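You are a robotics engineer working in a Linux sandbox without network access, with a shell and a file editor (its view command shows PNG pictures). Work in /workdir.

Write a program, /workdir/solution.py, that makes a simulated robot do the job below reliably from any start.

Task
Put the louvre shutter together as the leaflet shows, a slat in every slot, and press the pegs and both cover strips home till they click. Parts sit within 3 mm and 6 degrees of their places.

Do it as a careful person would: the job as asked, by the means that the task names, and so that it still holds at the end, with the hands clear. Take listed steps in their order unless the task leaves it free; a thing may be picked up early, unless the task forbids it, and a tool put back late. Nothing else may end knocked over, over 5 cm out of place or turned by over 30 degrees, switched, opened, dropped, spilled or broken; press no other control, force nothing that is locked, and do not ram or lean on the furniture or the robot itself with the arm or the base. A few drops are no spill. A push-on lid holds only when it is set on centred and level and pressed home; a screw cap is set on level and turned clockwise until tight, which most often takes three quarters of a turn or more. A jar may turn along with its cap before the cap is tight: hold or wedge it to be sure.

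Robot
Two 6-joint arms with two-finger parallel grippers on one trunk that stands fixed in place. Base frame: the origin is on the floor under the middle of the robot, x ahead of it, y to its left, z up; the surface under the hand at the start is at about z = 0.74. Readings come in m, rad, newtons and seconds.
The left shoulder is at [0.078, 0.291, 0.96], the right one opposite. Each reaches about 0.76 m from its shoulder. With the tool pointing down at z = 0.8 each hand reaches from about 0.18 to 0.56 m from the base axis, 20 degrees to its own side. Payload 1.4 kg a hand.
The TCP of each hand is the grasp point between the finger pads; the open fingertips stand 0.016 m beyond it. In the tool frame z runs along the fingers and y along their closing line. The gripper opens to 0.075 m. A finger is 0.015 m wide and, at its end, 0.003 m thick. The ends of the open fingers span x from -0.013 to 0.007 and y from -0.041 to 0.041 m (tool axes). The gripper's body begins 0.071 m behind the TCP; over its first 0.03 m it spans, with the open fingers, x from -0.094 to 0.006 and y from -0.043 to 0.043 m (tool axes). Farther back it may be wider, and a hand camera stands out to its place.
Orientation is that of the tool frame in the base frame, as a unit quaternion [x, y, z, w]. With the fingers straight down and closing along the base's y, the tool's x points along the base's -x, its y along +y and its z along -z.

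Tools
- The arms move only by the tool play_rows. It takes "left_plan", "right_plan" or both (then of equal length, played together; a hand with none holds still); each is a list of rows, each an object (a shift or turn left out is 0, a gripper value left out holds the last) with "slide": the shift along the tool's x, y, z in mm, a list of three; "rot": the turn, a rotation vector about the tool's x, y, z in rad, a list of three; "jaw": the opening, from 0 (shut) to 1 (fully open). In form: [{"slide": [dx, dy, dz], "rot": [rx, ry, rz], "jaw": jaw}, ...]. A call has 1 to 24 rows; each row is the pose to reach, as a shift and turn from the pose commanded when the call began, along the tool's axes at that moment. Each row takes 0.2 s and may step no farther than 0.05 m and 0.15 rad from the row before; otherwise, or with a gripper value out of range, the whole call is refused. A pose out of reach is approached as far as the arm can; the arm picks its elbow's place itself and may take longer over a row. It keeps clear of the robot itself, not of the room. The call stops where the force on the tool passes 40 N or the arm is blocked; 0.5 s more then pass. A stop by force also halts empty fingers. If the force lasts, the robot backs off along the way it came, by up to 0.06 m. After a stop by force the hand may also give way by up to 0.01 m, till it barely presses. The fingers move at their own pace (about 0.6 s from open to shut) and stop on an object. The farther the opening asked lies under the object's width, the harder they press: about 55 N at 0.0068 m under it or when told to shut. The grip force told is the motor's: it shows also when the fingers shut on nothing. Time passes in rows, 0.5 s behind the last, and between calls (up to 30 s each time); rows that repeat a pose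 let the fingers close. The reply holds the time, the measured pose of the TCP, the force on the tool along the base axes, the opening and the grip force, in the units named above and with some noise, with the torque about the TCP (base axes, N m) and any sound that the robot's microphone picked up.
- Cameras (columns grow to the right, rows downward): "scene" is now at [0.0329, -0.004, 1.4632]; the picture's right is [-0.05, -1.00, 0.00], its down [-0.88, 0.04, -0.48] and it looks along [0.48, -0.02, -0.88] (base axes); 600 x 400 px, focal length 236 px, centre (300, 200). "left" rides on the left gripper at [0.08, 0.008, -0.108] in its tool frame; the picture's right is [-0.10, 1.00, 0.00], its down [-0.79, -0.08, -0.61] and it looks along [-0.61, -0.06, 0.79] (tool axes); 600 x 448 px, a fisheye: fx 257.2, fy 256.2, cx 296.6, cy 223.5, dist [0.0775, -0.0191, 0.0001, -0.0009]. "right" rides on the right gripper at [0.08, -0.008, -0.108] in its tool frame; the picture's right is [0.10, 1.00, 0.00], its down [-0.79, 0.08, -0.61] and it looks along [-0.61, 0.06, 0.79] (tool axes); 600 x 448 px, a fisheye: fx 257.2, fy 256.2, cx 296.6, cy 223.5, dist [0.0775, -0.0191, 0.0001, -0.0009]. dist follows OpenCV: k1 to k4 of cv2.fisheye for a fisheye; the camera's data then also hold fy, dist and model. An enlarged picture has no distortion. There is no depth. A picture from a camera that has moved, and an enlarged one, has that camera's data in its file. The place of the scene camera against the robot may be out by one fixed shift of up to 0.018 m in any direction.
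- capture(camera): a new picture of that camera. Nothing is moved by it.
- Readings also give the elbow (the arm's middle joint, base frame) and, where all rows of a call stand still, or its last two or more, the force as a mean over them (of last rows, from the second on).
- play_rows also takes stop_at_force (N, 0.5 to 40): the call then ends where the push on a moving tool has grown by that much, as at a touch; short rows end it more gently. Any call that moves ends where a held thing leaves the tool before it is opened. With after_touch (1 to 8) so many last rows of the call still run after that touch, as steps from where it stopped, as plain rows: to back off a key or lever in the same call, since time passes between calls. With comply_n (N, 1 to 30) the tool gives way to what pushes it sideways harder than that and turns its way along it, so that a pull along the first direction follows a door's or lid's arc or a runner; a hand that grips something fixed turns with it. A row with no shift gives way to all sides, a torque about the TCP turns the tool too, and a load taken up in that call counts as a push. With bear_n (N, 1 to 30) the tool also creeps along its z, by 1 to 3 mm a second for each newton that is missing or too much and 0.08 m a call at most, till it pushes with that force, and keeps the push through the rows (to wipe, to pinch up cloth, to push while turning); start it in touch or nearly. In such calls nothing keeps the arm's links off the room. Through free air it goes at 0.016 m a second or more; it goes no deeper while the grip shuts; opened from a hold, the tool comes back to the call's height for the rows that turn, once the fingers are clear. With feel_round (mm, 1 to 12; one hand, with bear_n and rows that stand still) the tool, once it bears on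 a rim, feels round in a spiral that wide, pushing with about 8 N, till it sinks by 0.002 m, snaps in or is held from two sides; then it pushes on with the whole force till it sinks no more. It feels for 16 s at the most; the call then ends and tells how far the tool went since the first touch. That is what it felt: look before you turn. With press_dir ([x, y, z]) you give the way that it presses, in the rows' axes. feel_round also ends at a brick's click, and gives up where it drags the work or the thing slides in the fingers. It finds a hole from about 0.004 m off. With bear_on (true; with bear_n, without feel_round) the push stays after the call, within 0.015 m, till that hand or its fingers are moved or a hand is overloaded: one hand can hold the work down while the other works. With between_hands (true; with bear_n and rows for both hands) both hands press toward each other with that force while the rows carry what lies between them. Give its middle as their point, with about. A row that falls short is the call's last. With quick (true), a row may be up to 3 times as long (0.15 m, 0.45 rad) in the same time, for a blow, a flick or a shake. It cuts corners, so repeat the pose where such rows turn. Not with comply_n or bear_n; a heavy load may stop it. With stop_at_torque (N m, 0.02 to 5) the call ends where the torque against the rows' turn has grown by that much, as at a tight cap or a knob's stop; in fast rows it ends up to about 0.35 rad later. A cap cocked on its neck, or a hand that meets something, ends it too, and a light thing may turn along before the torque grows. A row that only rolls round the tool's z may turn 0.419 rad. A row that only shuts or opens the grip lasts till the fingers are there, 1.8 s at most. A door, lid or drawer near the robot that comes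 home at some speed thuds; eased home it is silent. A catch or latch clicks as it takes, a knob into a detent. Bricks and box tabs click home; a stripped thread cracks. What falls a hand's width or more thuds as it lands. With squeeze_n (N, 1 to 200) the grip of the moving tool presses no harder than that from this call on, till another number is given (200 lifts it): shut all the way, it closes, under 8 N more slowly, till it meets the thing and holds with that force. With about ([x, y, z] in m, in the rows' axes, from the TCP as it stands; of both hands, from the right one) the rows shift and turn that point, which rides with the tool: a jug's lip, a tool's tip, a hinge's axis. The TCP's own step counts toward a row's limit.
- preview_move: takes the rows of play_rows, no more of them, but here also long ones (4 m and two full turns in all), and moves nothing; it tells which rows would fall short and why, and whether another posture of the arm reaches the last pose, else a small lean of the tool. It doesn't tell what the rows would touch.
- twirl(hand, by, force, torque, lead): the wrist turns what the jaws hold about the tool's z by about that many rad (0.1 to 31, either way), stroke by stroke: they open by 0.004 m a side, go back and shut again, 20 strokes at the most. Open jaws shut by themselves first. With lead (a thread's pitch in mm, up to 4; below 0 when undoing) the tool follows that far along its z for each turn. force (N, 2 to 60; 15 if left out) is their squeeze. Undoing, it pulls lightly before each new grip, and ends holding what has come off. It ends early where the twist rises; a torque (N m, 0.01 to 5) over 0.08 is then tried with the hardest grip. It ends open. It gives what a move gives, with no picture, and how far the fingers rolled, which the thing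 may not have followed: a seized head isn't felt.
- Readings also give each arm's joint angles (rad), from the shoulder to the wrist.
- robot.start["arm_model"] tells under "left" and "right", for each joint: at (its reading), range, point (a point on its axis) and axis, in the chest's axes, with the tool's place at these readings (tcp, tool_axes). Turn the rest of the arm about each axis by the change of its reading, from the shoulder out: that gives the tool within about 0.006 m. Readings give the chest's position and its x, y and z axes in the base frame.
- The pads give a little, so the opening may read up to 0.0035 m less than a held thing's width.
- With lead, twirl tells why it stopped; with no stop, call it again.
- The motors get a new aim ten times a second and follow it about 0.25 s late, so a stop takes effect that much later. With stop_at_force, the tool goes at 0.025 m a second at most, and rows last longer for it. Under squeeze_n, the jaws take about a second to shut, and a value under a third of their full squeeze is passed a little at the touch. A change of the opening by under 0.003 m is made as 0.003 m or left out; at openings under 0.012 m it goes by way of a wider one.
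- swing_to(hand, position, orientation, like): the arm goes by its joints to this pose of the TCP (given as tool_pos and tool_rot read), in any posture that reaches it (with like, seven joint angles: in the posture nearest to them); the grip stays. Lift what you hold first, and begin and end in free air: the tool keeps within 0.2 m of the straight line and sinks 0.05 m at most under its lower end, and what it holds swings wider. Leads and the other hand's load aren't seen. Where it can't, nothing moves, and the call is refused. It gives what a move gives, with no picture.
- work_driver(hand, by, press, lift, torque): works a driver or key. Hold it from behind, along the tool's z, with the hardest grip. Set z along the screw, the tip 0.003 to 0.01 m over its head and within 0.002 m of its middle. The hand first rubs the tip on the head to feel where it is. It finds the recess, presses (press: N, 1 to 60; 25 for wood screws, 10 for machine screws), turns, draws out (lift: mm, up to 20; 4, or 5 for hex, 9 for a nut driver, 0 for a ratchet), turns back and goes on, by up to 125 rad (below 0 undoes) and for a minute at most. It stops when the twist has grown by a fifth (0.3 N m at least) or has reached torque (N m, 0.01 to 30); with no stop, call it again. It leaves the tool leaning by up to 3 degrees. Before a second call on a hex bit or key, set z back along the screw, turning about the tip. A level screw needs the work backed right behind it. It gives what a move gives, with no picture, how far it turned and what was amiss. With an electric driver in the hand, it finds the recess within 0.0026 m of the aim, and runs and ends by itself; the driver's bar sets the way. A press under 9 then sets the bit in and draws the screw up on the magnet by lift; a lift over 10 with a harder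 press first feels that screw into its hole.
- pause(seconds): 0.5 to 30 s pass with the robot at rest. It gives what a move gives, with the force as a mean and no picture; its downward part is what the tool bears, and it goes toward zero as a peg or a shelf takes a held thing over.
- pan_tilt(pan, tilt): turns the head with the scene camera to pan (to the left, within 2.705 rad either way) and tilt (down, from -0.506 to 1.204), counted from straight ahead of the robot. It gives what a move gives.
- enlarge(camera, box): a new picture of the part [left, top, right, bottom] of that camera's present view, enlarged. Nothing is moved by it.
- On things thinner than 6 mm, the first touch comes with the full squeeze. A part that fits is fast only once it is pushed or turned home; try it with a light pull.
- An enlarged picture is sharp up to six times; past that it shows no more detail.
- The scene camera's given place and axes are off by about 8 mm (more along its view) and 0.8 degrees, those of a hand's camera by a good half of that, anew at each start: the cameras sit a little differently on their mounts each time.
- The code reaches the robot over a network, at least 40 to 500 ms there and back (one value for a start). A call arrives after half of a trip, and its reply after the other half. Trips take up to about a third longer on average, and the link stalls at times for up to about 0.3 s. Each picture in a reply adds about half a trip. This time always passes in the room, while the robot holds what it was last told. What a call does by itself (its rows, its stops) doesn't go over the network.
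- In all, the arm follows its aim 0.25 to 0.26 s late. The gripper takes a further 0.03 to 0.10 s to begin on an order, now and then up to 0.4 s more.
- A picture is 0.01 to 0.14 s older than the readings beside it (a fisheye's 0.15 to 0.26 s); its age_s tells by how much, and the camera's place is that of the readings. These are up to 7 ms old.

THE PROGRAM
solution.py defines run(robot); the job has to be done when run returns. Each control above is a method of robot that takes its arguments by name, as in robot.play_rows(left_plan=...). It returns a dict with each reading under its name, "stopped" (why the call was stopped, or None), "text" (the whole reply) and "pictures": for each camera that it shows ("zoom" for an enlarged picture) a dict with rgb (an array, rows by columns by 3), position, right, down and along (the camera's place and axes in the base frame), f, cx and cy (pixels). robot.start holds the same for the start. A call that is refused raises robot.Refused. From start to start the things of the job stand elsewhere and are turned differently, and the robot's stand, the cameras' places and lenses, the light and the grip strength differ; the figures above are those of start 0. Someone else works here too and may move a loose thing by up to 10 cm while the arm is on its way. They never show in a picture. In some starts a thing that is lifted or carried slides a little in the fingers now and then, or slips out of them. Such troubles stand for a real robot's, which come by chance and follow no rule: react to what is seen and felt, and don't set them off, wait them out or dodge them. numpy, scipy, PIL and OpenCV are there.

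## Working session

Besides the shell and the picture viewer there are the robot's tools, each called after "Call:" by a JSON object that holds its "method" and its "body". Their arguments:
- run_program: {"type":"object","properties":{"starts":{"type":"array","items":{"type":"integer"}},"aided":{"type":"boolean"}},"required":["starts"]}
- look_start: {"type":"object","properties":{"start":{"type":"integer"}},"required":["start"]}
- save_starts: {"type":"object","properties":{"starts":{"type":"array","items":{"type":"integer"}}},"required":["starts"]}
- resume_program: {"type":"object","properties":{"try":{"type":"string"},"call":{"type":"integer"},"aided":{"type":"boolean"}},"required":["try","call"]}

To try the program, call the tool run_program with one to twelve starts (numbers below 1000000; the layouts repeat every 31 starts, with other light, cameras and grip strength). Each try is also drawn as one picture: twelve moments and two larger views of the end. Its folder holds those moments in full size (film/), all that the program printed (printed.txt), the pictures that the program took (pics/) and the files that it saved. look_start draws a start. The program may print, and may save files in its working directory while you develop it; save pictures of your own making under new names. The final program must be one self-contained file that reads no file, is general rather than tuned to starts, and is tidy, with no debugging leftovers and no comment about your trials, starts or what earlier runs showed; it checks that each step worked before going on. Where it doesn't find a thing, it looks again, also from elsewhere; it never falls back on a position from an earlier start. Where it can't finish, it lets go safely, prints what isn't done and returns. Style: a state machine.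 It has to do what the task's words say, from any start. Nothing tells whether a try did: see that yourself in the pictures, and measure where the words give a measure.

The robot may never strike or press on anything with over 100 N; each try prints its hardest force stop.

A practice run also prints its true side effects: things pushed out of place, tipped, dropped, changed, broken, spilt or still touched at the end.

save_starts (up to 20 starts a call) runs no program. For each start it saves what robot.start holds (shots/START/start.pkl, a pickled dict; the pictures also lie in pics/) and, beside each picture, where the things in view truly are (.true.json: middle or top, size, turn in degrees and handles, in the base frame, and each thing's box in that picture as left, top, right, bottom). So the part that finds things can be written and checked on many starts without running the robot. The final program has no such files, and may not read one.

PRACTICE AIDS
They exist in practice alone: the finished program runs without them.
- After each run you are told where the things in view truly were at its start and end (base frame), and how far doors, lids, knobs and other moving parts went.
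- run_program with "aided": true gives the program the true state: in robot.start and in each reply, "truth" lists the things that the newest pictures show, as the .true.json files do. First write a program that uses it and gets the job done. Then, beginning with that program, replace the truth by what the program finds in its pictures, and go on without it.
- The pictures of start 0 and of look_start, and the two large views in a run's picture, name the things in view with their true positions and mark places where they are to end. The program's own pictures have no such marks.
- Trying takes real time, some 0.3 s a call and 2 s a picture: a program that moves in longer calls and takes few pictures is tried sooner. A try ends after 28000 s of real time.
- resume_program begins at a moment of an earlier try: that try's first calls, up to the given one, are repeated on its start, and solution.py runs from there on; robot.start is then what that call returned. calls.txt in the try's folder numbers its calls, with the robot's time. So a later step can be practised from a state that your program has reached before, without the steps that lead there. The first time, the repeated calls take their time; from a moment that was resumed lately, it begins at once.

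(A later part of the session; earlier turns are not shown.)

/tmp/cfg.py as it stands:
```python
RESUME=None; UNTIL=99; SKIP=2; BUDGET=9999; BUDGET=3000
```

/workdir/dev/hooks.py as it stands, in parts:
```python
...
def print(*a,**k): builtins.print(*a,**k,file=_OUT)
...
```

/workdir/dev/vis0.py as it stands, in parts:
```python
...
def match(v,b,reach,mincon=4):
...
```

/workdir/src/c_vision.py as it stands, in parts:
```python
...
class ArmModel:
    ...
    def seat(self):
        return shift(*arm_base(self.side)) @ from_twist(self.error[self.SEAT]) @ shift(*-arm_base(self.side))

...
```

Call:
{"method": "run_program", "body": {"starts": [0,1,2,4,5,6,7,19], "aided": true}}

```text
start 0: the program ran to its end; ended at 1168 s after 739 calls; force stops 0; side effects: lv stile back is still touched; lv stile front is still touched; picture: runs/032_start0/film.png
truly, at the start (base frame, m): slotted stile middle [0.308, -0.033, 0.756], turned -86.0 degrees; slotted stile middle [0.387, -0.454, 0.756], turned 1.0 degrees; tenoned rail middle [0.458, -0.167, 0.756], turned -4.0 degrees; tenoned rail middle [0.508, -0.011, 0.756], turned 78.0 degrees; louvre slat middle [0.274, 0.231, 0.768], turned -5.0 degrees; louvre slat middle [0.307, 0.228, 0.768], turned -5.0 degrees; louvre slat middle [0.34, 0.225, 0.768], turned -5.0 degrees; louvre slat middle [0.373, 0.223, 0.768], turned -5.0 degrees; louvre slat middle [0.406, 0.22, 0.768], turned -5.0 degrees; louvre slat middle [0.439, 0.217, 0.768], turned -5.0 degrees; louvre slat middle [0.472, 0.214, 0.768], turned -5.0 degrees; louvre slat middle [0.505, 0.211, 0.768], turned -5.0 degrees; louvre slat middle [0.537, 0.209, 0.768], turned -5.0 degrees; walnut peg middle [0.33, -0.258, 0.765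], turned 100.0 degrees; walnut peg middle [0.335, -0.29, 0.765], turned 100.0 degrees; walnut peg middle [0.341, -0.321, 0.765], turned 100.0 degrees
truly, at the end (base frame, m): slotted stile middle [0.255, -0.069, 0.756], turned 93.0 degrees; slotted stile middle [0.443, -0.063, 0.757], turned 93.0 degrees; tenoned rail middle [0.34, -0.201, 0.756], turned -86.0 degrees; tenoned rail middle [0.327, 0.073, 0.756], turned 94.0 degrees; louvre slat middle [0.274, 0.231, 0.768], turned -5.0 degrees; louvre slat middle [0.439, 0.217, 0.768], turned -5.0 degrees; louvre slat middle [0.472, 0.214, 0.768], turned -5.0 degrees; louvre slat middle [0.505, 0.211, 0.768], turned -5.0 degrees; louvre slat middle [0.537, 0.209, 0.768], turned -5.0 degrees; walnut peg middle [0.33, -0.258, 0.765], turned 100.0 degrees; walnut peg middle [0.335, -0.29, 0.765], turned 100.0 degrees; walnut peg middle [0.341, -0.321, 0.765], turned 100.0 degrees; walnut peg middle [0.347, -0.353, 0.765], turned 100.0 degrees; oak cover strip middle [0.397, 0.34, 0.756], turned -2.0 degrees; peg block middle [0.338, -0.305, 0.751], turned -80.0 degrees; louvre shutter leaflet middle [0.724, -0.086, 0.873], turned -88.0 degrees

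start 1: the program ran to its end; ended at 1312 s after 695 calls; force stops 0; side effects: none; picture: runs/032_start1/film.png
truly, at the start (base frame, m): slotted stile middle [0.651, -0.063, 0.756], turned 90.0 degrees; slotted stile middle [0.505, -0.446, 0.756], turned -3.0 degrees; tenoned rail middle [0.416, -0.052, 0.756], turned -130.0 degrees; tenoned rail middle [0.569, -0.309, 0.756], turned -61.0 degrees; louvre slat middle [0.318, 0.196, 0.768], turned -3.0 degrees; louvre slat middle [0.351, 0.194, 0.768], turned -3.0 degrees; louvre slat middle [0.384, 0.193, 0.768], turned -3.0 degrees; louvre slat middle [0.417, 0.191, 0.768], turned -3.0 degrees; louvre slat middle [0.45, 0.189, 0.768], turned -3.0 degrees; louvre slat middle [0.483, 0.188, 0.768], turned -3.0 degrees; louvre slat middle [0.516, 0.186, 0.768], turned -3.0 degrees; louvre slat middle [0.549, 0.184, 0.768], turned -3.0 degrees; louvre slat middle [0.581, 0.183, 0.768], turned -3.0 degrees; walnut peg middle [0.439, -0.293, 0.765], turned 56.0 degrees; walnut peg middle [0.421, -0.32, 0.765], turned 56.0 degrees; walnut peg middle [0.403, -0.347, 0.765], turned 56.0 degrees
truly, at the end (base frame, m): slotted stile middle [0.317, -0.091, 0.756], turned 91.0 degrees; slotted stile middle [0.474, -0.09, 0.756], turned 91.0 degrees; tenoned rail middle [0.393, 0.047, 0.756], turned -90.0 degrees; tenoned rail middle [0.398, -0.227, 0.756], turned -90.0 degrees; louvre slat middle [0.396, -0.191, 0.757], turned 90.0 degrees; louvre slat middle [0.399, -0.156, 0.775], turned 3.0 degrees; louvre slat middle [0.396, -0.141, 0.757], turned 90.0 degrees; louvre slat middle [0.395, -0.116, 0.757], turned 90.0 degrees; louvre slat middle [0.395, -0.091, 0.757], turned 90.0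 degrees; louvre slat middle [0.395, -0.066, 0.757], turned 90.0 degrees; louvre slat middle [0.395, -0.034, 0.775], turned 105.0 degrees; louvre slat middle [0.394, -0.016, 0.757], turned -90.0 degrees; louvre slat middle [0.394, 0.009, 0.757], turned -90.0 degrees; walnut peg middle [0.472, -0.227, 0.764], turned 69.0 degrees; walnut peg middle [0.323, -0.228, 0.764], turned 69.0 degrees; walnut peg middle [0.468, 0.047, 0.764], turned 70.0 degrees

start 2: the program ran to its end; ended at 1145 s after 729 calls; force stops 0; side effects: none; picture: runs/032_start2/film.png
truly, at the start (base frame, m): slotted stile middle [0.571, -0.032, 0.756], turned 102.0 degrees; slotted stile middle [0.512, -0.289, 0.756], turned -179.0 degrees; tenoned rail middle [0.447, -0.05, 0.756], turned 13.0 degrees; tenoned rail middle [0.341, -0.09, 0.756], turned 1.0 degrees; louvre slat middle [0.343, 0.242, 0.768], turned 1.0 degrees; louvre slat middle [0.376, 0.243, 0.768], turned 1.0 degrees; louvre slat middle [0.409, 0.243, 0.768], turned 1.0 degrees; louvre slat middle [0.442, 0.244, 0.768], turned 1.0 degrees; louvre slat middle [0.475, 0.244, 0.768], turned 1.0 degrees; louvre slat middle [0.508, 0.245, 0.768], turned 1.0 degrees; louvre slat middle [0.541, 0.245, 0.768], turned 1.0 degrees; louvre slat middle [0.574, 0.246, 0.768], turned 1.0 degrees; louvre slat middle [0.607, 0.247, 0.768], turned 1.0 degrees; walnut peg middle [0.267, -0.175, 0.765], turned 99.0 degrees; walnut peg middle [0.272, -0.207, 0.765], turned 99.0 degrees; walnut peg middle [0.277, -0.238, 0.765], turned 99.0 degrees
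truly, at the end (base frame, m): slotted stile middle [0.315, -0.048, 0.756], turned 99.0 degrees; slotted stile middle [0.471, -0.026, 0.756], turned 99.0 degrees; tenoned rail middle [0.373, 0.099, 0.756], turned 98.0 degrees; tenoned rail middle [0.413, -0.172, 0.756], turned -82.0 degrees; louvre slat middle [0.407, -0.136, 0.757], turned 98.0 degrees; louvre slat middle [0.403, -0.111, 0.757], turned 98.0 degrees; louvre slat middle [0.4, -0.087, 0.757], turned 98.0 degrees; louvre slat middle [0.396, -0.062, 0.757], turned 98.0 degrees; louvre slat middle [0.474, 0.244, 0.768], turned 1.0 degrees; louvre slat middle [0.507, 0.245, 0.768], turned 1.0 degrees; louvre slat middle [0.54, 0.245, 0.768], turned 1.0 degrees; louvre slat middle [0.573, 0.246, 0.768], turned 1.0 degrees; louvre slat middle [0.606, 0.247, 0.768], turned 1.0 degrees; walnut peg middle [0.446, 0.109, 0.764], turned -62.0 degrees; walnut peg middle [0.487, -0.162, 0.764], turned -104.0 degrees; walnut peg middle [0.34, -0.183, 0.764], turned 77.0 degrees

start 4: the program ran to its end; ended at 1347 s after 669 calls; force stops 0; side effects: none; picture: runs/032_start4/film.png
truly, at the start (base frame, m): slotted stile middle [0.515, 0.067, 0.756], turned -160.0 degrees; slotted stile middle [0.499, -0.082, 0.756], turned 4.0 degrees; tenoned rail middle [0.626, -0.228, 0.756], turned -89.0 degrees; tenoned rail middle [0.589, -0.3, 0.756], turned 91.0 degrees; louvre slat middle [0.367, 0.236, 0.768], turned 0.0 degrees; louvre slat middle [0.4, 0.236, 0.768], turned 0.0 degrees; louvre slat middle [0.433, 0.236, 0.768], turned 0.0 degrees; louvre slat middle [0.466, 0.236, 0.768], turned 0.0 degrees; louvre slat middle [0.499, 0.236, 0.768], turned 0.0 degrees; louvre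 slat middle [0.532, 0.236, 0.768], turned 0.0 degrees; louvre slat middle [0.565, 0.236, 0.768], turned 0.0 degrees; louvre slat middle [0.598, 0.235, 0.768], turned 0.0 degrees; louvre slat middle [0.631, 0.235, 0.768], turned 0.0 degrees; walnut peg middle [0.431, -0.224, 0.765], turned 71.0 degrees; walnut peg middle [0.42, -0.254, 0.765], turned 71.0 degrees; walnut peg middle [0.41, -0.284, 0.765], turned 71.0 degrees
truly, at the end (base frame, m): slotted stile middle [0.364, -0.033, 0.756], turned 92.0 degrees; slotted stile middle [0.522, -0.03, 0.756], turned 92.0 degrees; tenoned rail middle [0.449, -0.168, 0.756], turned -89.0 degrees; tenoned rail middle [0.437, 0.105, 0.756], turned 91.0 degrees; louvre slat middle [0.447, -0.132, 0.757], turned 91.0 degrees; louvre slat middle [0.446, -0.107, 0.757], turned 91.0 degrees; louvre slat middle [0.445, -0.082, 0.757], turned 91.0 degrees; louvre slat middle [0.443, -0.049, 0.766], turned 92.0 degrees; louvre slat middle [0.443, -0.032, 0.757], turned -89.0 degrees; louvre slat middle [0.441, -0.007, 0.757], turned -89.0 degrees; louvre slat middle [0.441, 0.018, 0.757], turned -89.0 degrees; louvre slat middle [0.44, 0.043, 0.757], turned -89.0 degrees; louvre slat middle [0.441, 0.077, 0.768], turned -90.0 degrees; walnut peg middle [0.523, -0.167, 0.764], turned 51.0 degrees; walnut peg middle [0.374, -0.17, 0.765], turned 71.0 degrees; oak cover strip middle [0.508, 0.429, 0.756], turned 7.0 degrees

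start 5: the program ran to its end; ended at 1058 s after 626 calls; force stops 0; side effects: none; picture: runs/032_start5/film.png
truly, at the start (base frame, m): slotted stile middle [0.531, -0.033, 0.756], turned -22.0 degrees; slotted stile middle [0.65, -0.345, 0.756], turned -8.0 degrees; tenoned rail middle [0.511, -0.191, 0.756], turned -82.0 degrees; tenoned rail middle [0.57, -0.258, 0.756], turned -91.0 degrees; louvre slat middle [0.382, 0.23, 0.768], turned 7.0 degrees; louvre slat middle [0.414, 0.234, 0.768], turned 7.0 degrees; louvre slat middle [0.447, 0.239, 0.768], turned 7.0 degrees; louvre slat middle [0.48, 0.243, 0.768], turned 7.0 degrees; louvre slat middle [0.513, 0.247, 0.768], turned 7.0 degrees; louvre slat middle [0.545, 0.252, 0.768], turned 7.0 degrees; louvre slat middle [0.578, 0.256, 0.768], turned 7.0 degrees; louvre slat middle [0.611, 0.26, 0.768], turned 7.0 degrees; louvre slat middle [0.643, 0.264, 0.768], turned 7.0 degrees; walnut peg middle [0.383, -0.208, 0.765], turned 86.0 degrees; walnut peg middle [0.38, -0.24, 0.765], turned 86.0 degrees; walnut peg middle [0.378, -0.272, 0.765], turned 86.0 degrees
truly, at the end (base frame, m): slotted stile middle [0.358, -0.031, 0.756], turned 89.0 degrees; slotted stile middle [0.515, -0.033, 0.756], turned 89.0 degrees; tenoned rail middle [0.44, 0.105, 0.756], turned -91.0 degrees; tenoned rail middle [0.434, -0.169, 0.756], turned -91.0 degrees; louvre slat middle [0.434, -0.132, 0.757], turned 89.0 degrees; louvre slat middle [0.434, -0.107, 0.757], turned 89.0 degrees; louvre slat middle [0.434, -0.082, 0.757], turned 89.0 degrees; louvre slat middle [0.436, -0.057, 0.757], turned 89.0 degrees; louvre slat middle [0.436, -0.032, 0.757], turned 89.0 degrees; louvre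 slat middle [0.437, -0.007, 0.757], turned -91.0 degrees; louvre slat middle [0.437, 0.018, 0.757], turned -91.0 degrees; louvre slat middle [0.438, 0.043, 0.757], turned -91.0 degrees; louvre slat middle [0.442, 0.078, 0.768], turned -91.0 degrees; walnut peg middle [0.514, 0.104, 0.764], turned 126.0 degrees; walnut peg middle [0.508, -0.17, 0.768], turned -87.0 degrees; walnut peg middle [0.359, -0.168, 0.764], turned -89.0 degrees

start 6: the program ran to its end; ended at 1434 s after 921 calls; force stops 0; side effects: lv slat is still touched; picture: runs/032_start6/film.png
truly, at the start (base frame, m): slotted stile middle [0.527, -0.131, 0.756], turned -86.0 degrees; slotted stile middle [0.467, -0.409, 0.756], turned -11.0 degrees; tenoned rail middle [0.426, -0.183, 0.756], turned -19.0 degrees; tenoned rail middle [0.435, -0.322, 0.756], turned -89.0 degrees; louvre slat middle [0.255, 0.192, 0.768], turned 2.0 degrees; louvre slat middle [0.288, 0.194, 0.768], turned 2.0 degrees; louvre slat middle [0.321, 0.195, 0.768], turned 2.0 degrees; louvre slat middle [0.354, 0.196, 0.768], turned 2.0 degrees; louvre slat middle [0.387, 0.198, 0.768], turned 2.0 degrees; louvre slat middle [0.42, 0.199, 0.768], turned 2.0 degrees; louvre slat middle [0.453, 0.201, 0.768], turned 2.0 degrees; louvre slat middle [0.486, 0.202, 0.768], turned 2.0 degrees; louvre slat middle [0.519, 0.203, 0.768], turned 2.0 degrees; walnut peg middle [0.248, -0.192, 0.765], turned 96.0 degrees; walnut peg middle [0.251, -0.224, 0.765], turned 96.0 degrees; walnut peg middle [0.255, -0.256, 0.765], turned 96.0 degrees
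truly, at the end (base frame, m): slotted stile middle [0.32, -0.114, 0.756], turned 100.0 degrees; slotted stile middle [0.475, -0.089, 0.756], turned 100.0 degrees; tenoned rail middle [0.375, 0.034, 0.756], turned 99.0 degrees; tenoned rail middle [0.42, -0.236, 0.756], turned -81.0 degrees; louvre slat middle [0.411, -0.176, 0.757], turned 99.0 degrees; louvre slat middle [0.413, -0.195, 0.775], turned 101.0 degrees; louvre slat middle [0.405, -0.143, 0.775], turned 104.0 degrees; louvre slat middle [0.402, -0.126, 0.757], turned 99.0 degrees; louvre slat middle [0.397, -0.102, 0.757], turned 99.0 degrees; louvre slat middle [0.398, -0.068, 0.76], turned 3.0 degrees; louvre slat middle [0.39, -0.045, 0.775], turned 92.0 degrees; louvre slat middle [0.382, -0.019, 0.768], turned 101.0 degrees; louvre slat middle [0.519, 0.206, 0.775], turned 2.0 degrees; walnut peg middle [0.301, 0.022, 0.764], turned 2.0 degrees; walnut peg middle [0.347, -0.248, 0.764], turned 140.0 degrees; walnut peg middle [0.494, -0.225, 0.764], turned 0.0 degrees

start 7: the program ran to its end; ended at 1081 s after 649 calls; force stops 0; side effects: none; picture: runs/032_start7/film.png
truly, at the start (base frame, m): slotted stile middle [0.315, -0.089, 0.756], turned 91.0 degrees; slotted stile middle [0.566, -0.471, 0.756], turned 4.0 degrees; tenoned rail middle [0.459, -0.273, 0.756], turned -177.0 degrees; tenoned rail middle [0.577, -0.13, 0.756], turned 18.0 degrees; louvre slat middle [0.34, 0.153, 0.768], turned 4.0 degrees; louvre slat middle [0.373, 0.156, 0.768], turned 4.0 degrees; louvre slat middle [0.406, 0.158, 0.768], turned 4.0 degrees; louvre slat middle [0.439, 0.16, 0.768], turned 4.0 degrees; louvre slat middle [0.472, 0.163, 0.768], turned 4.0 degrees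; louvre slat middle [0.505, 0.165, 0.768], turned 4.0 degrees; louvre slat middle [0.538, 0.168, 0.768], turned 4.0 degrees; louvre slat middle [0.571, 0.17, 0.768], turned 4.0 degrees; louvre slat middle [0.603, 0.173, 0.768], turned 4.0 degrees; walnut peg middle [0.349, -0.317, 0.765], turned 79.0 degrees; walnut peg middle [0.343, -0.348, 0.765], turned 79.0 degrees; walnut peg middle [0.337, -0.38, 0.765], turned 79.0 degrees
truly, at the end (base frame, m): slotted stile middle [0.308, -0.103, 0.756], turned 89.0 degrees; slotted stile middle [0.465, -0.107, 0.756], turned 89.0 degrees; tenoned rail middle [0.385, -0.242, 0.756], turned -92.0 degrees; tenoned rail middle [0.388, 0.032, 0.756], turned 88.0 degrees; louvre slat middle [0.387, -0.216, 0.775], turned -96.0 degrees; louvre slat middle [0.385, -0.18, 0.757], turned 88.0 degrees; louvre slat middle [0.385, -0.155, 0.757], turned 88.0 degrees; louvre slat middle [0.386, -0.13, 0.757], turned 88.0 degrees; louvre slat middle [0.386, -0.105, 0.757], turned 88.0 degrees; louvre slat middle [0.386, -0.08, 0.757], turned 88.0 degrees; louvre slat middle [0.387, -0.055, 0.757], turned -92.0 degrees; louvre slat middle [0.387, -0.03, 0.757], turned -92.0 degrees; louvre slat middle [0.387, -0.005, 0.757], turned -92.0 degrees; walnut peg middle [0.314, 0.034, 0.764], turned 150.0 degrees; walnut peg middle [0.311, -0.24, 0.764], turned -72.0 degrees; walnut peg middle [0.459, -0.244, 0.764], turned -73.0 degrees

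start 19: the program ran to its end; ended at 1163 s after 727 calls; force stops 0; side effects: none; picture: runs/032_start19/film.png
truly, at the start (base frame, m): slotted stile middle [0.344, -0.036, 0.756], turned -61.0 degrees; slotted stile middle [0.502, -0.377, 0.756], turned 12.0 degrees; tenoned rail middle [0.538, 0.024, 0.756], turned 38.0 degrees; tenoned rail middle [0.452, -0.257, 0.756], turned -64.0 degrees; louvre slat middle [0.317, 0.2, 0.768], turned 4.0 degrees; louvre slat middle [0.35, 0.202, 0.768], turned 4.0 degrees; louvre slat middle [0.383, 0.205, 0.768], turned 4.0 degrees; louvre slat middle [0.416, 0.207, 0.768], turned 4.0 degrees; louvre slat middle [0.448, 0.21, 0.768], turned 4.0 degrees; louvre slat middle [0.481, 0.212, 0.768], turned 4.0 degrees; louvre slat middle [0.514, 0.215, 0.768], turned 4.0 degrees; louvre slat middle [0.547, 0.217, 0.768], turned 4.0 degrees; louvre slat middle [0.58, 0.22, 0.768], turned 4.0 degrees; walnut peg middle [0.267, -0.264, 0.765], turned 108.0 degrees; walnut peg middle [0.277, -0.294, 0.765], turned 108.0 degrees; walnut peg middle [0.287, -0.325, 0.765], turned 108.0 degrees
truly, at the end (base frame, m): slotted stile middle [0.294, -0.09, 0.756], turned 97.0 degrees; slotted stile middle [0.449, -0.07, 0.756], turned 97.0 degrees; tenoned rail middle [0.354, 0.056, 0.756], turned 98.0 degrees; tenoned rail middle [0.389, -0.216, 0.756], turned -83.0 degrees; louvre slat middle [0.38, -0.177, 0.775], turned -116.0 degrees; louvre slat middle [0.377, -0.145, 0.775], turned -74.0 degrees; louvre slat middle [0.377, -0.13, 0.757], turned 97.0 degrees; louvre slat middle [0.374, -0.105, 0.757], turned 97.0 degrees; louvre slat middle [0.37, -0.081, 0.757], turned 97.0 degrees; louvre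 slat middle [0.37, -0.049, 0.775], turned -77.0 degrees; louvre slat middle [0.364, -0.031, 0.757], turned -83.0 degrees; louvre slat middle [0.361, -0.006, 0.757], turned -83.0 degrees; louvre slat middle [0.358, 0.019, 0.757], turned -83.0 degrees; walnut peg middle [0.462, -0.206, 0.764], turned 18.0 degrees; walnut peg middle [0.315, -0.226, 0.764], turned 39.0 degrees; walnut peg middle [0.428, 0.065, 0.764], turned 76.0 degrees
```

```bash
cd /workdir; cat > dev/sum.py <<'E'
import sys,re,glob
for d in sorted(glob.glob(f'/workdir/runs/{sys.argv[1]}_*'),key=lambda s:int(s.split('start')[1])):
    print('##',d.split('/')[-1]); cur=None; out=[]
    for l in open(d+'/out.txt'):
        m=re.match(r'=== (\d+) t=([\d.]+) wall=\S+ seat (\d+) (\w)\w+ (\w+) (\w+)',l)
        if m: out.append(f'{m[1]}:s{m[3]}{m[4]}'+('' if m[6]=='True' else '(aside)'))
        elif ' ready ' in l: out[-1]+='.'
        elif 'SOUND' in l: out[-1]+='*' if 'snap' in l else '~'
        elif 'to go' in l: out[-1]+='T'
        elif l.startswith('Setback'): out.append('!['+l[9:].strip().replace('the ','')+']')
        elif l.startswith(('DROP','SKIPPED','Traceback','END','RESCUE')) or 'SHORT' in l: out.append('<'+l.strip()[:70]+'>')
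        elif 'STOP' in l: out.append('<STOP '+l.split('hand):')[-1][:28]+'>')
    print(' '.join(out))
E
python3 dev/sum.py 032
```

```text
## 032_start0
18:s0r 35:s1l ![fingers do not get round rail] 47:s1l ![stile is not where it was] 68:s1l. 106:s2r <[121] SHORT ["rm can: row 7 (row 7: the arm would meet the robot's bod>. 142:s3r...... ![stile does not enter its seat] 243:s3r...... ![stile does not enter its seat] 342:s3r...... ![stile does not enter its seat] 440:s3r...... ![stile does not enter its seat] 538:s3r <STOP  the held thing left the too> ![right hand was stopped on its way] <DROP stile [ 411.2 -367.5  848.9]> 556:s3r...... ![stile does not enter its seat] 656:s3r...... ![stile does not enter its seat] <END [1, 1, 1, 0, 0, 0, 0, 0, 0, 0, 0, 0, 0, 0, 0, 0, 0, 0, 0]>
## 032_start1
20:s0r 36:s1l. 71:s2r. 110:s3r. 147:s4r.* 173:s5r..* 204:s6r.* 225:s7r.* 248:s8l.... 291:s9l.T 322:s10l. 340:s11l.... 381:s12l.... 421:s13l. 440:s14l ![slat is not where it was] 446:s14l.T 478:s15l...... ![slat does not enter its seat]. 549:s15l.. 574:s16l....T 620:s17l....TT <END [1, 1, 1, 1, 1, 1, 1, 1, 1, 1, 1, 1, 1, 1, 1, 1, 1, 1, 0]>
## 032_start2
18:s0r(aside) 33:s0l 49:s1l. 83:s2r..... 168:s3r(aside) 184:s3r...... ![stile does not enter its seat] 282:s3r...... ![stile does not enter its seat] 381:s3r...... ![stile does not enter its seat] 479:s3r. 520:s4r..* 552:s5l.* 578:s6r.* 599:s7r.* 622:s8l. 644:s9l ![slat is not between fingers] 652:s9l. 671:s10l.T 702:s11l ![slat is not between fingers] 710:s11l. <END [1, 1, 1, 1, 1, 1, 1, 1, 1, 1, 1, 1, 0, 0, 0, 0, 0, 0, 0]>
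## 032_start4
18:s0r(aside) ![fingers do not get round stile] 31:s0r(aside) 47:s0l 63:s1r.. 97:s2r. 136:s3r. 175:s4r..* 208:s5r..* <STOP  the arm was blocked; the co> 241:s6r.* 264:s7r.* 286:s8l. 308:s9l.T 340:s10l. 358:s11l ![slat is not where it was] 364:s11l.T 395:s12l. 417:s13l. 438:s14l... 474:s15l.T 505:s16l.T 538:s17l...... ![strip does not enter its seat]. 604:s17l...... ![strip does not enter its seat]. <SKIPPED strip> <END [1, 1, 1, 1, 1, 1, 1, 1, 1, 1, 1, 1, 1, 1, 1, 1, 1, 1, 0]>
## 032_start5
18:s0r 34:s1l.. 87:s2r. 128:s3r. 164:s4r.* 188:s5l.* 213:s6r.* 237:s7r..T 279:s8l.. 308:s9l. 328:s10l. 347:s11l.. 373:s12l.. 400:s13l.. 426:s14l. 448:s15l... 481:s16l ![fingers do not get round slat] 492:s16l.T 526:s17l.TT 568:s18l..TT <END [1, 1, 1, 1, 1, 1, 1, 1, 1, 1, 1, 1, 1, 1, 1, 1, 1, 1, 1]>
## 032_start6
18:s0r 34:s1l. 72:s2r. 111:s3r <STOP  the held thing left the too> ![right hand was stopped on its way] <DROP stile [ 396.3 -396.4  855.2]> 130:s3r.. 184:s4r.* 207:s5r.* 230:s6r.* 251:s7r.* 273:s8l...T 321:s9l. 343:s10l.T 374:s11l... 405:s12l.. 429:s13l......T 491:s14l.T 522:s15l...T 567:s16l...... ![slat does not enter its seat]. 635:s16l...... ![slat does not enter its seat]...... ![slat does not enter its seat]...... ![slat does not enter its seat]...... ![slat does not enter its seat]...... ![slat does not enter its seat]...... ![slat does not enter its seat] <END [1, 1, 1, 1, 1, 1, 1, 1, 1, 1, 1, 1, 1, 1, 1, 1, 0, 0, 0]>
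## 032_start7
18:s0r 33:s1l. <[61] SHORT ["rm can: row 5 (row 5: the arm would meet the robot's body> 69:s2r. 104:s3r. 141:s4r....* 184:s5r.* 209:s6r.* 230:s7r....* 272:s8l.T 305:s9l. 323:s10l. 341:s11l. 359:s12l. 379:s13l. 397:s14l. 419:s15l. 437:s16l..T 472:s17l.TT 522:s18l...... ![strip does not enter its seat]. 605:s18l. <STOP  the arm was blocked (hand o>TT <END [1, 1, 1, 1, 1, 1, 1, 1, 1, 1, 1, 1, 1, 1, 1, 1, 1, 1, 1]>
## 032_start19
18:s0r 34:s1l. 69:s2r. 108:s3r. 144:s4r.* 168:s5r.* 191:s6r....* 232:s7r.* 253:s8l.T 285:s9l.T 316:s10l. 334:s11l.... 372:s12l.... 409:s13l.T 440:s14l. 459:s15l....T 511:s16l.T 539:s17l...... ![strip does not enter its seat]. 612:s17l..TT 666:s18l..T <STOP  the arm was blocked (hand o>T <END [1, 1, 1, 1, 1, 1, 1, 1, 1, 1, 1, 1, 1, 1, 1, 1, 1, 1, 1]>
```

```bash
cd /workdir; cat > dev/seat.sh <<'E'
#!/bin/bash
# seat.sh run n  : the log from call n to the next seat
awk -v n="=== $2 " 'index($0,n)==1{p=1;print;next} /^===/{p=0} p' /workdir/runs/$1/out.txt | sed -e 's/ [a-z]*:0.00\/0\/0.0//g' -e 's/  */ /g' -e 's/\[ /[/g' -e 's/ \]/]/g' | cut -c1-150
E
chmod +x dev/seat.sh; dev/seat.sh 032_start7 272; dev/seat.sh 032_start7 305;  dev/seat.sh 032_start19 285; dev/seat.sh 032_start19 334; cat dev/sl1.py
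```

```text
=== 272 t=484.8 wall=1191 seat 8 left slat True 1.3 roll 0.0 held [0.5 0. 21.] pitch -0.0
275 l look slat:0.85/78/2.1 slat:0.89/149/0.1 slat:0.84/158/0.4
277 l look slat:0.88/94/0.7
278 l at grasp [-2.8 -0.5 -1. -1.7 0.3 6.5] F [0. 0. 0.4] w 20.0
282 l look slat:0.73/107/1.1 stile:0.97/154/1.0 stile:0.88/243/0.9 rail:0.84/79/0.6
284 l look slat:0.77/87/0.2 stile:0.94/116/1.6 stile:0.84/144/0.7 rail:0.98/71/0.3
284 l ready [0.5 -1.7 -0.3 0.1 0. -4.5] F [-2.1 1.8 -0.4] w 4.9
285 l slide 0.0 32.3 [-1.4 -6.9 0.2 -0. -0. 1.4] F [-0.5 2.3 1.2] w 4.9
286 l slide 1.5 30.6 [-0.9 -9.6 0.7 4.1 -0.5 3.9] F [2. -1. 0.9] w 4.9
287 l slide 2.4 29.0 [0.4 -10.4 0.7 27. -0. 7.5] F [0.7 -0.2 1.2] w 4.9
288 l slide 0.0 23.6 [-2.8 -17.2 1. 32.2 -5.2 7.6] F [-0.2 0.3 1.7] w 4.9
289 l slide 3.3 20.9 [-3.4 -19.1 1.5 47. -12.4 7.6] F [-1.5 2.7 3.8] w 4.9
290 l slide 3.5 20.6 [-2.9 -18.9 1.4 47.2 -11.3 12.1] F [-2.2 2.8 3.8] w 4.9
294 l look stile:0.96/80/2.2 stile:0.79/161/0.5 rail:0.93/67/0.0 slat:0.35/117/2.2
 seated slat 20.6 [0.4 -0.1 20.4 -0. 0.9 -1.1]
296 l look stile:0.97/135/0.4 stile:0.83/238/0.6 rail:0.66/103/0.1 slat:0.32/127/3.3
299 l tamped 2 12.0 [3.1 0.4 -12. -5.5 3. 0.2] F [0.1 0.9 0.7] w 0.0
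300 l tamped 3 8.1 [1. -1.7 -8.1 3.6 0.8 4.8] F [-1.2 1.7 0.5] w 0.0
301 l tamped 4 6.5 [0.3 -1.5 -6.5 0.7 -0.8 -3.6] F [-0.6 3. 2.7] w 0.0
302 l tamped 4 -4.8 [4.6 1.6 4.8 -11.2 0.7 6.2] F [3. -3.5 -0.1] w 0.0
305 l look stile:0.95/126/1.8 stile:0.86/164/0.2 rail:0.56/71/0.0 slat:0.12/120/50.0
 to go 20.7
=== 305 t=539.5 wall=1298 seat 9 left slat True 1.3 roll 0.0 held [0.5 0. 21.] pitch -0.0
307 l look slat:0.79/93/1.6 slat:0.88/137/0.3 slat:0.85/158/0.4
309 l look slat:0.76/161/0.2
310 l at grasp [-2.7 0.1 -1. 5.1 -5.6 -3.] F [0.2 -0.7 0.3] w 20.0
314 l look slat:0.62/109/1.2 stile:0.97/169/1.2 stile:0.89/268/0.3 rail:0.55/73/0.0 rail:0.87/25/0.1
316 l look slat:0.72/94/0.2 stile:0.97/128/0.7 stile:0.86/147/0.2 rail:0.55/72/0.0
316 l ready [0.3 -2.1 0.8 0.1 -0. -6.7] F [0.1 1.4 0.1] w 4.9
317 l slide 0.0 29.0 [-0.1 -1.4 0.3 0.1 -0. -8.] F [-1.1 2.6 -0.6] w 4.9
318 l slide 0.0 13.4 [0.4 -1.4 0.1 -1.6 -0. -2.7] F [-1.4 1.1 0.5] w 4.9
319 l slide 0.0 -0.4 [0.2 -1.8 0.1 0. -0. -0.6] F [-1.1 1.5 0.9] w 4.9
323 l look stile:0.97/112/1.7 stile:0.81/117/0.2 rail:0.55/72/0.0 slat:0.91/84/2.1
 seated slat 0.0 [0.3 0.3 1.8 0.2 0.6 3.5]
=== 285 t=508.7 wall=1303 seat 9 left slat True 1.1 roll 0.0 held [0.5 0. 21.] pitch -0.0
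287 l look slat:0.69/93/1.7 slat:0.75/145/0.4 slat:0.76/161/0.4
289 l look slat:0.62/151/0.3
290 l at grasp [0.3 0.3 0. 2.5 0.6 -0.6] F [-0.5 -0.3 -0.1] w 20.0
294 l look slat:0.56/86/3.3 stile:0.96/194/0.4 stile:0.79/265/0.6 rail:0.12/49/0.3 rail:0.98/72/0.0
296 l look slat:0.62/93/0.2 stile:0.93/179/0.5 stile:0.78/151/0.4 rail:0.00/29/0.0 rail:0.93/73/0.3
296 l ready [0.1 1.5 0.9 0. 0. 0.] F [-0.5 1. -0.5] w 4.9
297 l slide 0.0 31.9 [-0.7 -4.8 0.2 0. 0. 0.] F [-0.1 1. 0.2] w 4.9
298 l slide 2.0 30.9 [-1.5 -6.7 0.6 7.4 0. 1.3] F [0.9 0.3 1.3] w 4.9
299 l slide 2.5 29.7 [-0.5 -7.1 0.4 23.8 -0. 2.3] F [0.4 0.8 2.9] w 4.9
300 l slide 0.0 23.1 [-2.8 -13.5 0.3 36.9 -0.1 0.6] F [-0.7 1.6 2.6] w 4.9
301 l slide 3.5 22.8 [-2.9 -12.9 0.4 43.1 -0.1 2.3] F [-0.1 2.2 4.] w 4.9
305 l look stile:0.91/160/0.5 stile:0.77/173/0.6 rail:0.54/73/0.0 slat:0.00/0/49.8
 seated slat 22.8 [0.3 1. 23.6 0. -9.2 10.9]
307 l look stile:0.90/179/0.3 stile:0.81/262/0.5 rail:0.00/43/0.0 rail:0.55/73/0.0 slat:0.23/128/67.0
310 l tamped 2 15.1 [0. 1.3 -15.1 -5.2 -2. -1.6] F [-0.5 0.2 1.3] w 0.0
311 l tamped 3 10.6 [1.4 -3.7 -10.6 10.8 -4. 9.3] F [-0.1 1. 1.7] w 0.0
312 l tamped 4 8.1 [-0.3 -6.6 -8.1 16.1 -1.3 7.4] F [-1.7 2.4 1.8] w 0.0
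313 l tamped 4 7.4 [-0.7 -7.5 -7.4 21. -4.8 11.1] F [-0.9 -0.3 2.2] w 0.0
316 l look stile:0.92/179/0.5 stile:0.83/209/0.5 rail:0.00/39/0.0 rail:0.56/73/0.0 slat:0.00/0/31.3
 to go 23.4
=== 334 t=585.2 wall=1458 seat 11 left slat True 1.1 roll 0.0 held [0.5 0. 21.] pitch -0.0
336 l look slat:0.88/93/0.9 slat:0.74/150/0.4 slat:0.73/161/0.7
338 l look slat:0.66/151/0.3
339 l at grasp [-0.3 0.4 0.1 1.5 -3. -1.1] F [-2.2 0.7 0.5] w 19.9
343 l look slat:0.76/88/2.4 stile:0.95/217/0.5 stile:0.80/245/0.6 rail:0.40/111/0.3 rail:0.36/112/0.0
345 l look slat:0.70/85/0.1 stile:0.94/203/0.6 stile:0.74/147/0.3 rail:0.27/99/0.2 rail:0.54/74/0.0
345 l ready [-0.5 1.2 1.3 0. 0. 0.] F [-1. 0. -0.4] w 4.9
346 l slide 0.0 32.8 [-1.7 -4.7 0.8 0. 0. 0.] F [-1.2 3. 3.] w 4.9
347 l slide 2.5 32.4 [-1.4 -5.6 0.8 0. 0. 0.] F [-1.8 4.1 4.3] w 4.9
348 l look slat:0.77/84/0.1 stile:0.97/196/0.2 stile:0.67/154/0.7 rail:0.30/85/0.2 rail:0.54/74/0.0
351 l look slat:0.71/95/0.1 stile:0.95/201/0.5 stile:0.74/148/0.7 rail:0.36/98/0.2 rail:0.53/75/0.0
351 l ready [-0.2 -0.2 -0.6 3.5 0. 0.4] F [0. 0.7 0.] w 4.9
352 l slide 0.0 32.7 [-1.1 -4.2 0.7 8.6 0. 0.1] F [-1. 3. 1.7] w 4.9
353 l slide 2.5 31.9 [-1.3 -5.6 0.8 12.7 0. 0.2] F [-1.5 3.8 4.8] w 4.9
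354 l slide 2.5 31.6 [-1.3 -5.8 0.7 14.6 0. 0.2] F [-1.4 4.6 4.4] w 4.9
355 l look slat:0.77/84/0.0 stile:0.96/196/0.5 stile:0.50/148/0.4 rail:0.93/82/0.3 rail:0.51/74/0.2
358 l look slat:0.77/85/0.1 stile:0.96/201/0.2 stile:0.54/150/0.2 rail:0.91/97/0.1 rail:0.51/75/0.2
358 l ready [-1.8 -1.9 -1. 4.8 0. 1.6] F [0.5 0.2 0.] w 4.9
359 l slide 0.0 32.6 [-0.4 -4.6 0.7 10. 0. 0.1] F [-0.9 1.1 1.8] w 4.9
360 l slide 2.2 31.5 [-0.6 -5.2 0.5 14.7 0. 0.2] F [-2.5 5.1 6.5] w 4.9
361 l slide 2.5 31.1 [-0.9 -6.2 0.5 17.4 0. 0.3] F [-1.3 2.9 3.6] w 4.9
362 l look slat:0.74/83/0.0 stile:0.97/196/0.3 stile:0.49/135/0.2 rail:0.92/83/0.5 rail:0.50/74/0.3
365 l look slat:0.71/85/0.1 stile:0.96/203/1.0 stile:0.55/146/0.3 rail:0.88/98/0.2 rail:0.49/75/0.1
365 l ready [-0.3 1.4 0.2 0.1 0. 3.1] F [0.1 1.2 0.3] w 4.9
366 l slide 0.0 28.0 [-1. -1.6 0.5 3. 0.1 4.9] F [-0.2 0.2 -0.3] w 4.9
367 l slide 0.0 14.4 [-2.1 -1.5 0.6 6.5 0.1 5.2] F [-0.3 1. 0.2] w 4.9
368 l slide 0.8 0.3 [-1.9 -1.8 0.6 3.6 0. 2.1] F [1. 0.9 0.2] w 4.9
372 l look stile:0.96/180/1.0 stile:0.55/126/0.5 rail:0.89/62/0.2 rail:0.52/74/0.3 slat:0.69/124/1.2
 seated slat 0.3 [0.5 0.1 1.3 -8.3 -8.3 -1.1]
import sys; sys.path.insert(0,'/workdir/dev')
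from replay import *
import numpy as np,glob,re
run=sys.argv[1]
np.set_printoptions(formatter={'float':lambda v:f'{v:5.1f}'},linewidth=220)
def patch(G,j):
    W=G['Worker']; old=W.look; A,B=j.kit.stiles; inv,apply,shift=G['inv'],G['apply'],G['shift']
    def show(tag,hand):
        seat=j.seat; part=hand.held
        if seat.name!='slat' or not part: return
        o=[]
        for st,U in ((A,A.world()@seat.local),(B,B.world()@shift(y=0.156)@seat.local)):
            e=apply(inv(U)@part.world(),[(s*0.067,0,-0.016) for s in(-1,1)]); e=e[np.argmax(e[:,0]*(1 if st is A else -1))]
            near=np.linalg.norm(apply(U,e)-hand.camera.world()[:3,3])<0.17
            o.append(f"{'near' if near else 'far '} over-back {(abs(e[0])-0.068)*1e3:5.1f} up {e[1]*1e3:5.1f} togo {(e[2]+0.016)*1e3:5.1f}")
        print(G['NCALL'][0],tag,hand.name[0],j.kit.seats.index(seat),' | '.join(o),hand.force)
    def look(self,hand,parts,around=None):
        r=old(self,hand,parts,around)
        if A in parts: show('look ',hand)
        return r
    W.look=look
    def say(h,*tag):
        if tag[0] in('drive','ready'): show(tag[0],h)
    G['say']=say
txt=open(f'/workdir/runs/{run}/out.txt').read()
n0=int(re.search(r'=== (\d+) .* seat 8 ',txt)[1])
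try: replay(run,n0,n0+int(sys.argv[2]),patch)
except KeyError: pass
```

```bash
cd /workdir; ls; wc -l src/*.py dev/*.py | tail -60; ls runs | tail -20; cat mk.sh
```

```text
__pycache__
dev
lay.py
mk.sh
mont.py
pics
runs
shots
solution.py
src
start0
   138 src/g_survey.py
   286 src/h_plan.py
   318 src/i_work.py
   122 src/j_job.py
    94 dev/base0.py
    19 dev/bl1.py
    37 dev/bl2.py
    35 dev/bl3.py
    41 dev/c1.py
    23 dev/c2.py
    36 dev/e1.py
    35 dev/e2.py
    19 dev/e3.py
    15 dev/e4.py
    18 dev/e5.py
    10 dev/e6.py
    61 dev/e7.py
     9 dev/f1.py
    12 dev/fr1.py
    22 dev/g1.py
    30 dev/g2.py
    35 dev/ho1.py
    70 dev/hooks.py
    26 dev/j0.py
    23 dev/k0.py
    18 dev/lay2.py
    51 dev/lib.py
    17 dev/m1.py
    40 dev/m2.py
    26 dev/m3.py
    54 dev/mock.py
    49 dev/p0.py
    35 dev/q1.py
    34 dev/replay.py
     6 dev/s1.py
    12 dev/s2.py
    14 dev/show.py
    28 dev/sl1.py
    13 dev/sum.py
    15 dev/t1.py
    10 dev/t10.py
    21 dev/t11.py
    20 dev/t12.py
    26 dev/t13.py
    15 dev/t2.py
    29 dev/t20.py
    15 dev/t21.py
    21 dev/t22.py
    16 dev/t3.py
    37 dev/t4.py
    18 dev/t5.py
     8 dev/t6.py
    52 dev/t7.py
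     8 dev/t8.py
    11 dev/t9.py
     9 dev/t_ik.py
   160 dev/vis0.py
    20 dev/wr1.py
    15 dev/x1.py
  3623 total
028_start19
028_start6
028_start8
029_start0
029_start19
029_start3
029_start6
029_start7
029_start8
030_start3
030_start8
031_start3
032_start0
032_start1
032_start19
032_start2
032_start4
032_start5
032_start6
032_start7
#!/bin/bash
# ./mk.sh            -> final;  ./mk.sh 'CFG' [scripts] -> dev
cd /workdir
if [ -z "$1" ]; then cat src/*.py | grep -v '#dbg$' > solution.py
else echo "RESUME=None; UNTIL=99; SKIP=2; BUDGET=9999; $1" > /tmp/cfg.py; shift; cat src/*.py /tmp/cfg.py dev/hooks.py "$@" > solution.py; fi
python3 -m py_compile solution.py && python3 -m pyflakes solution.py 2>/dev/null | head
```

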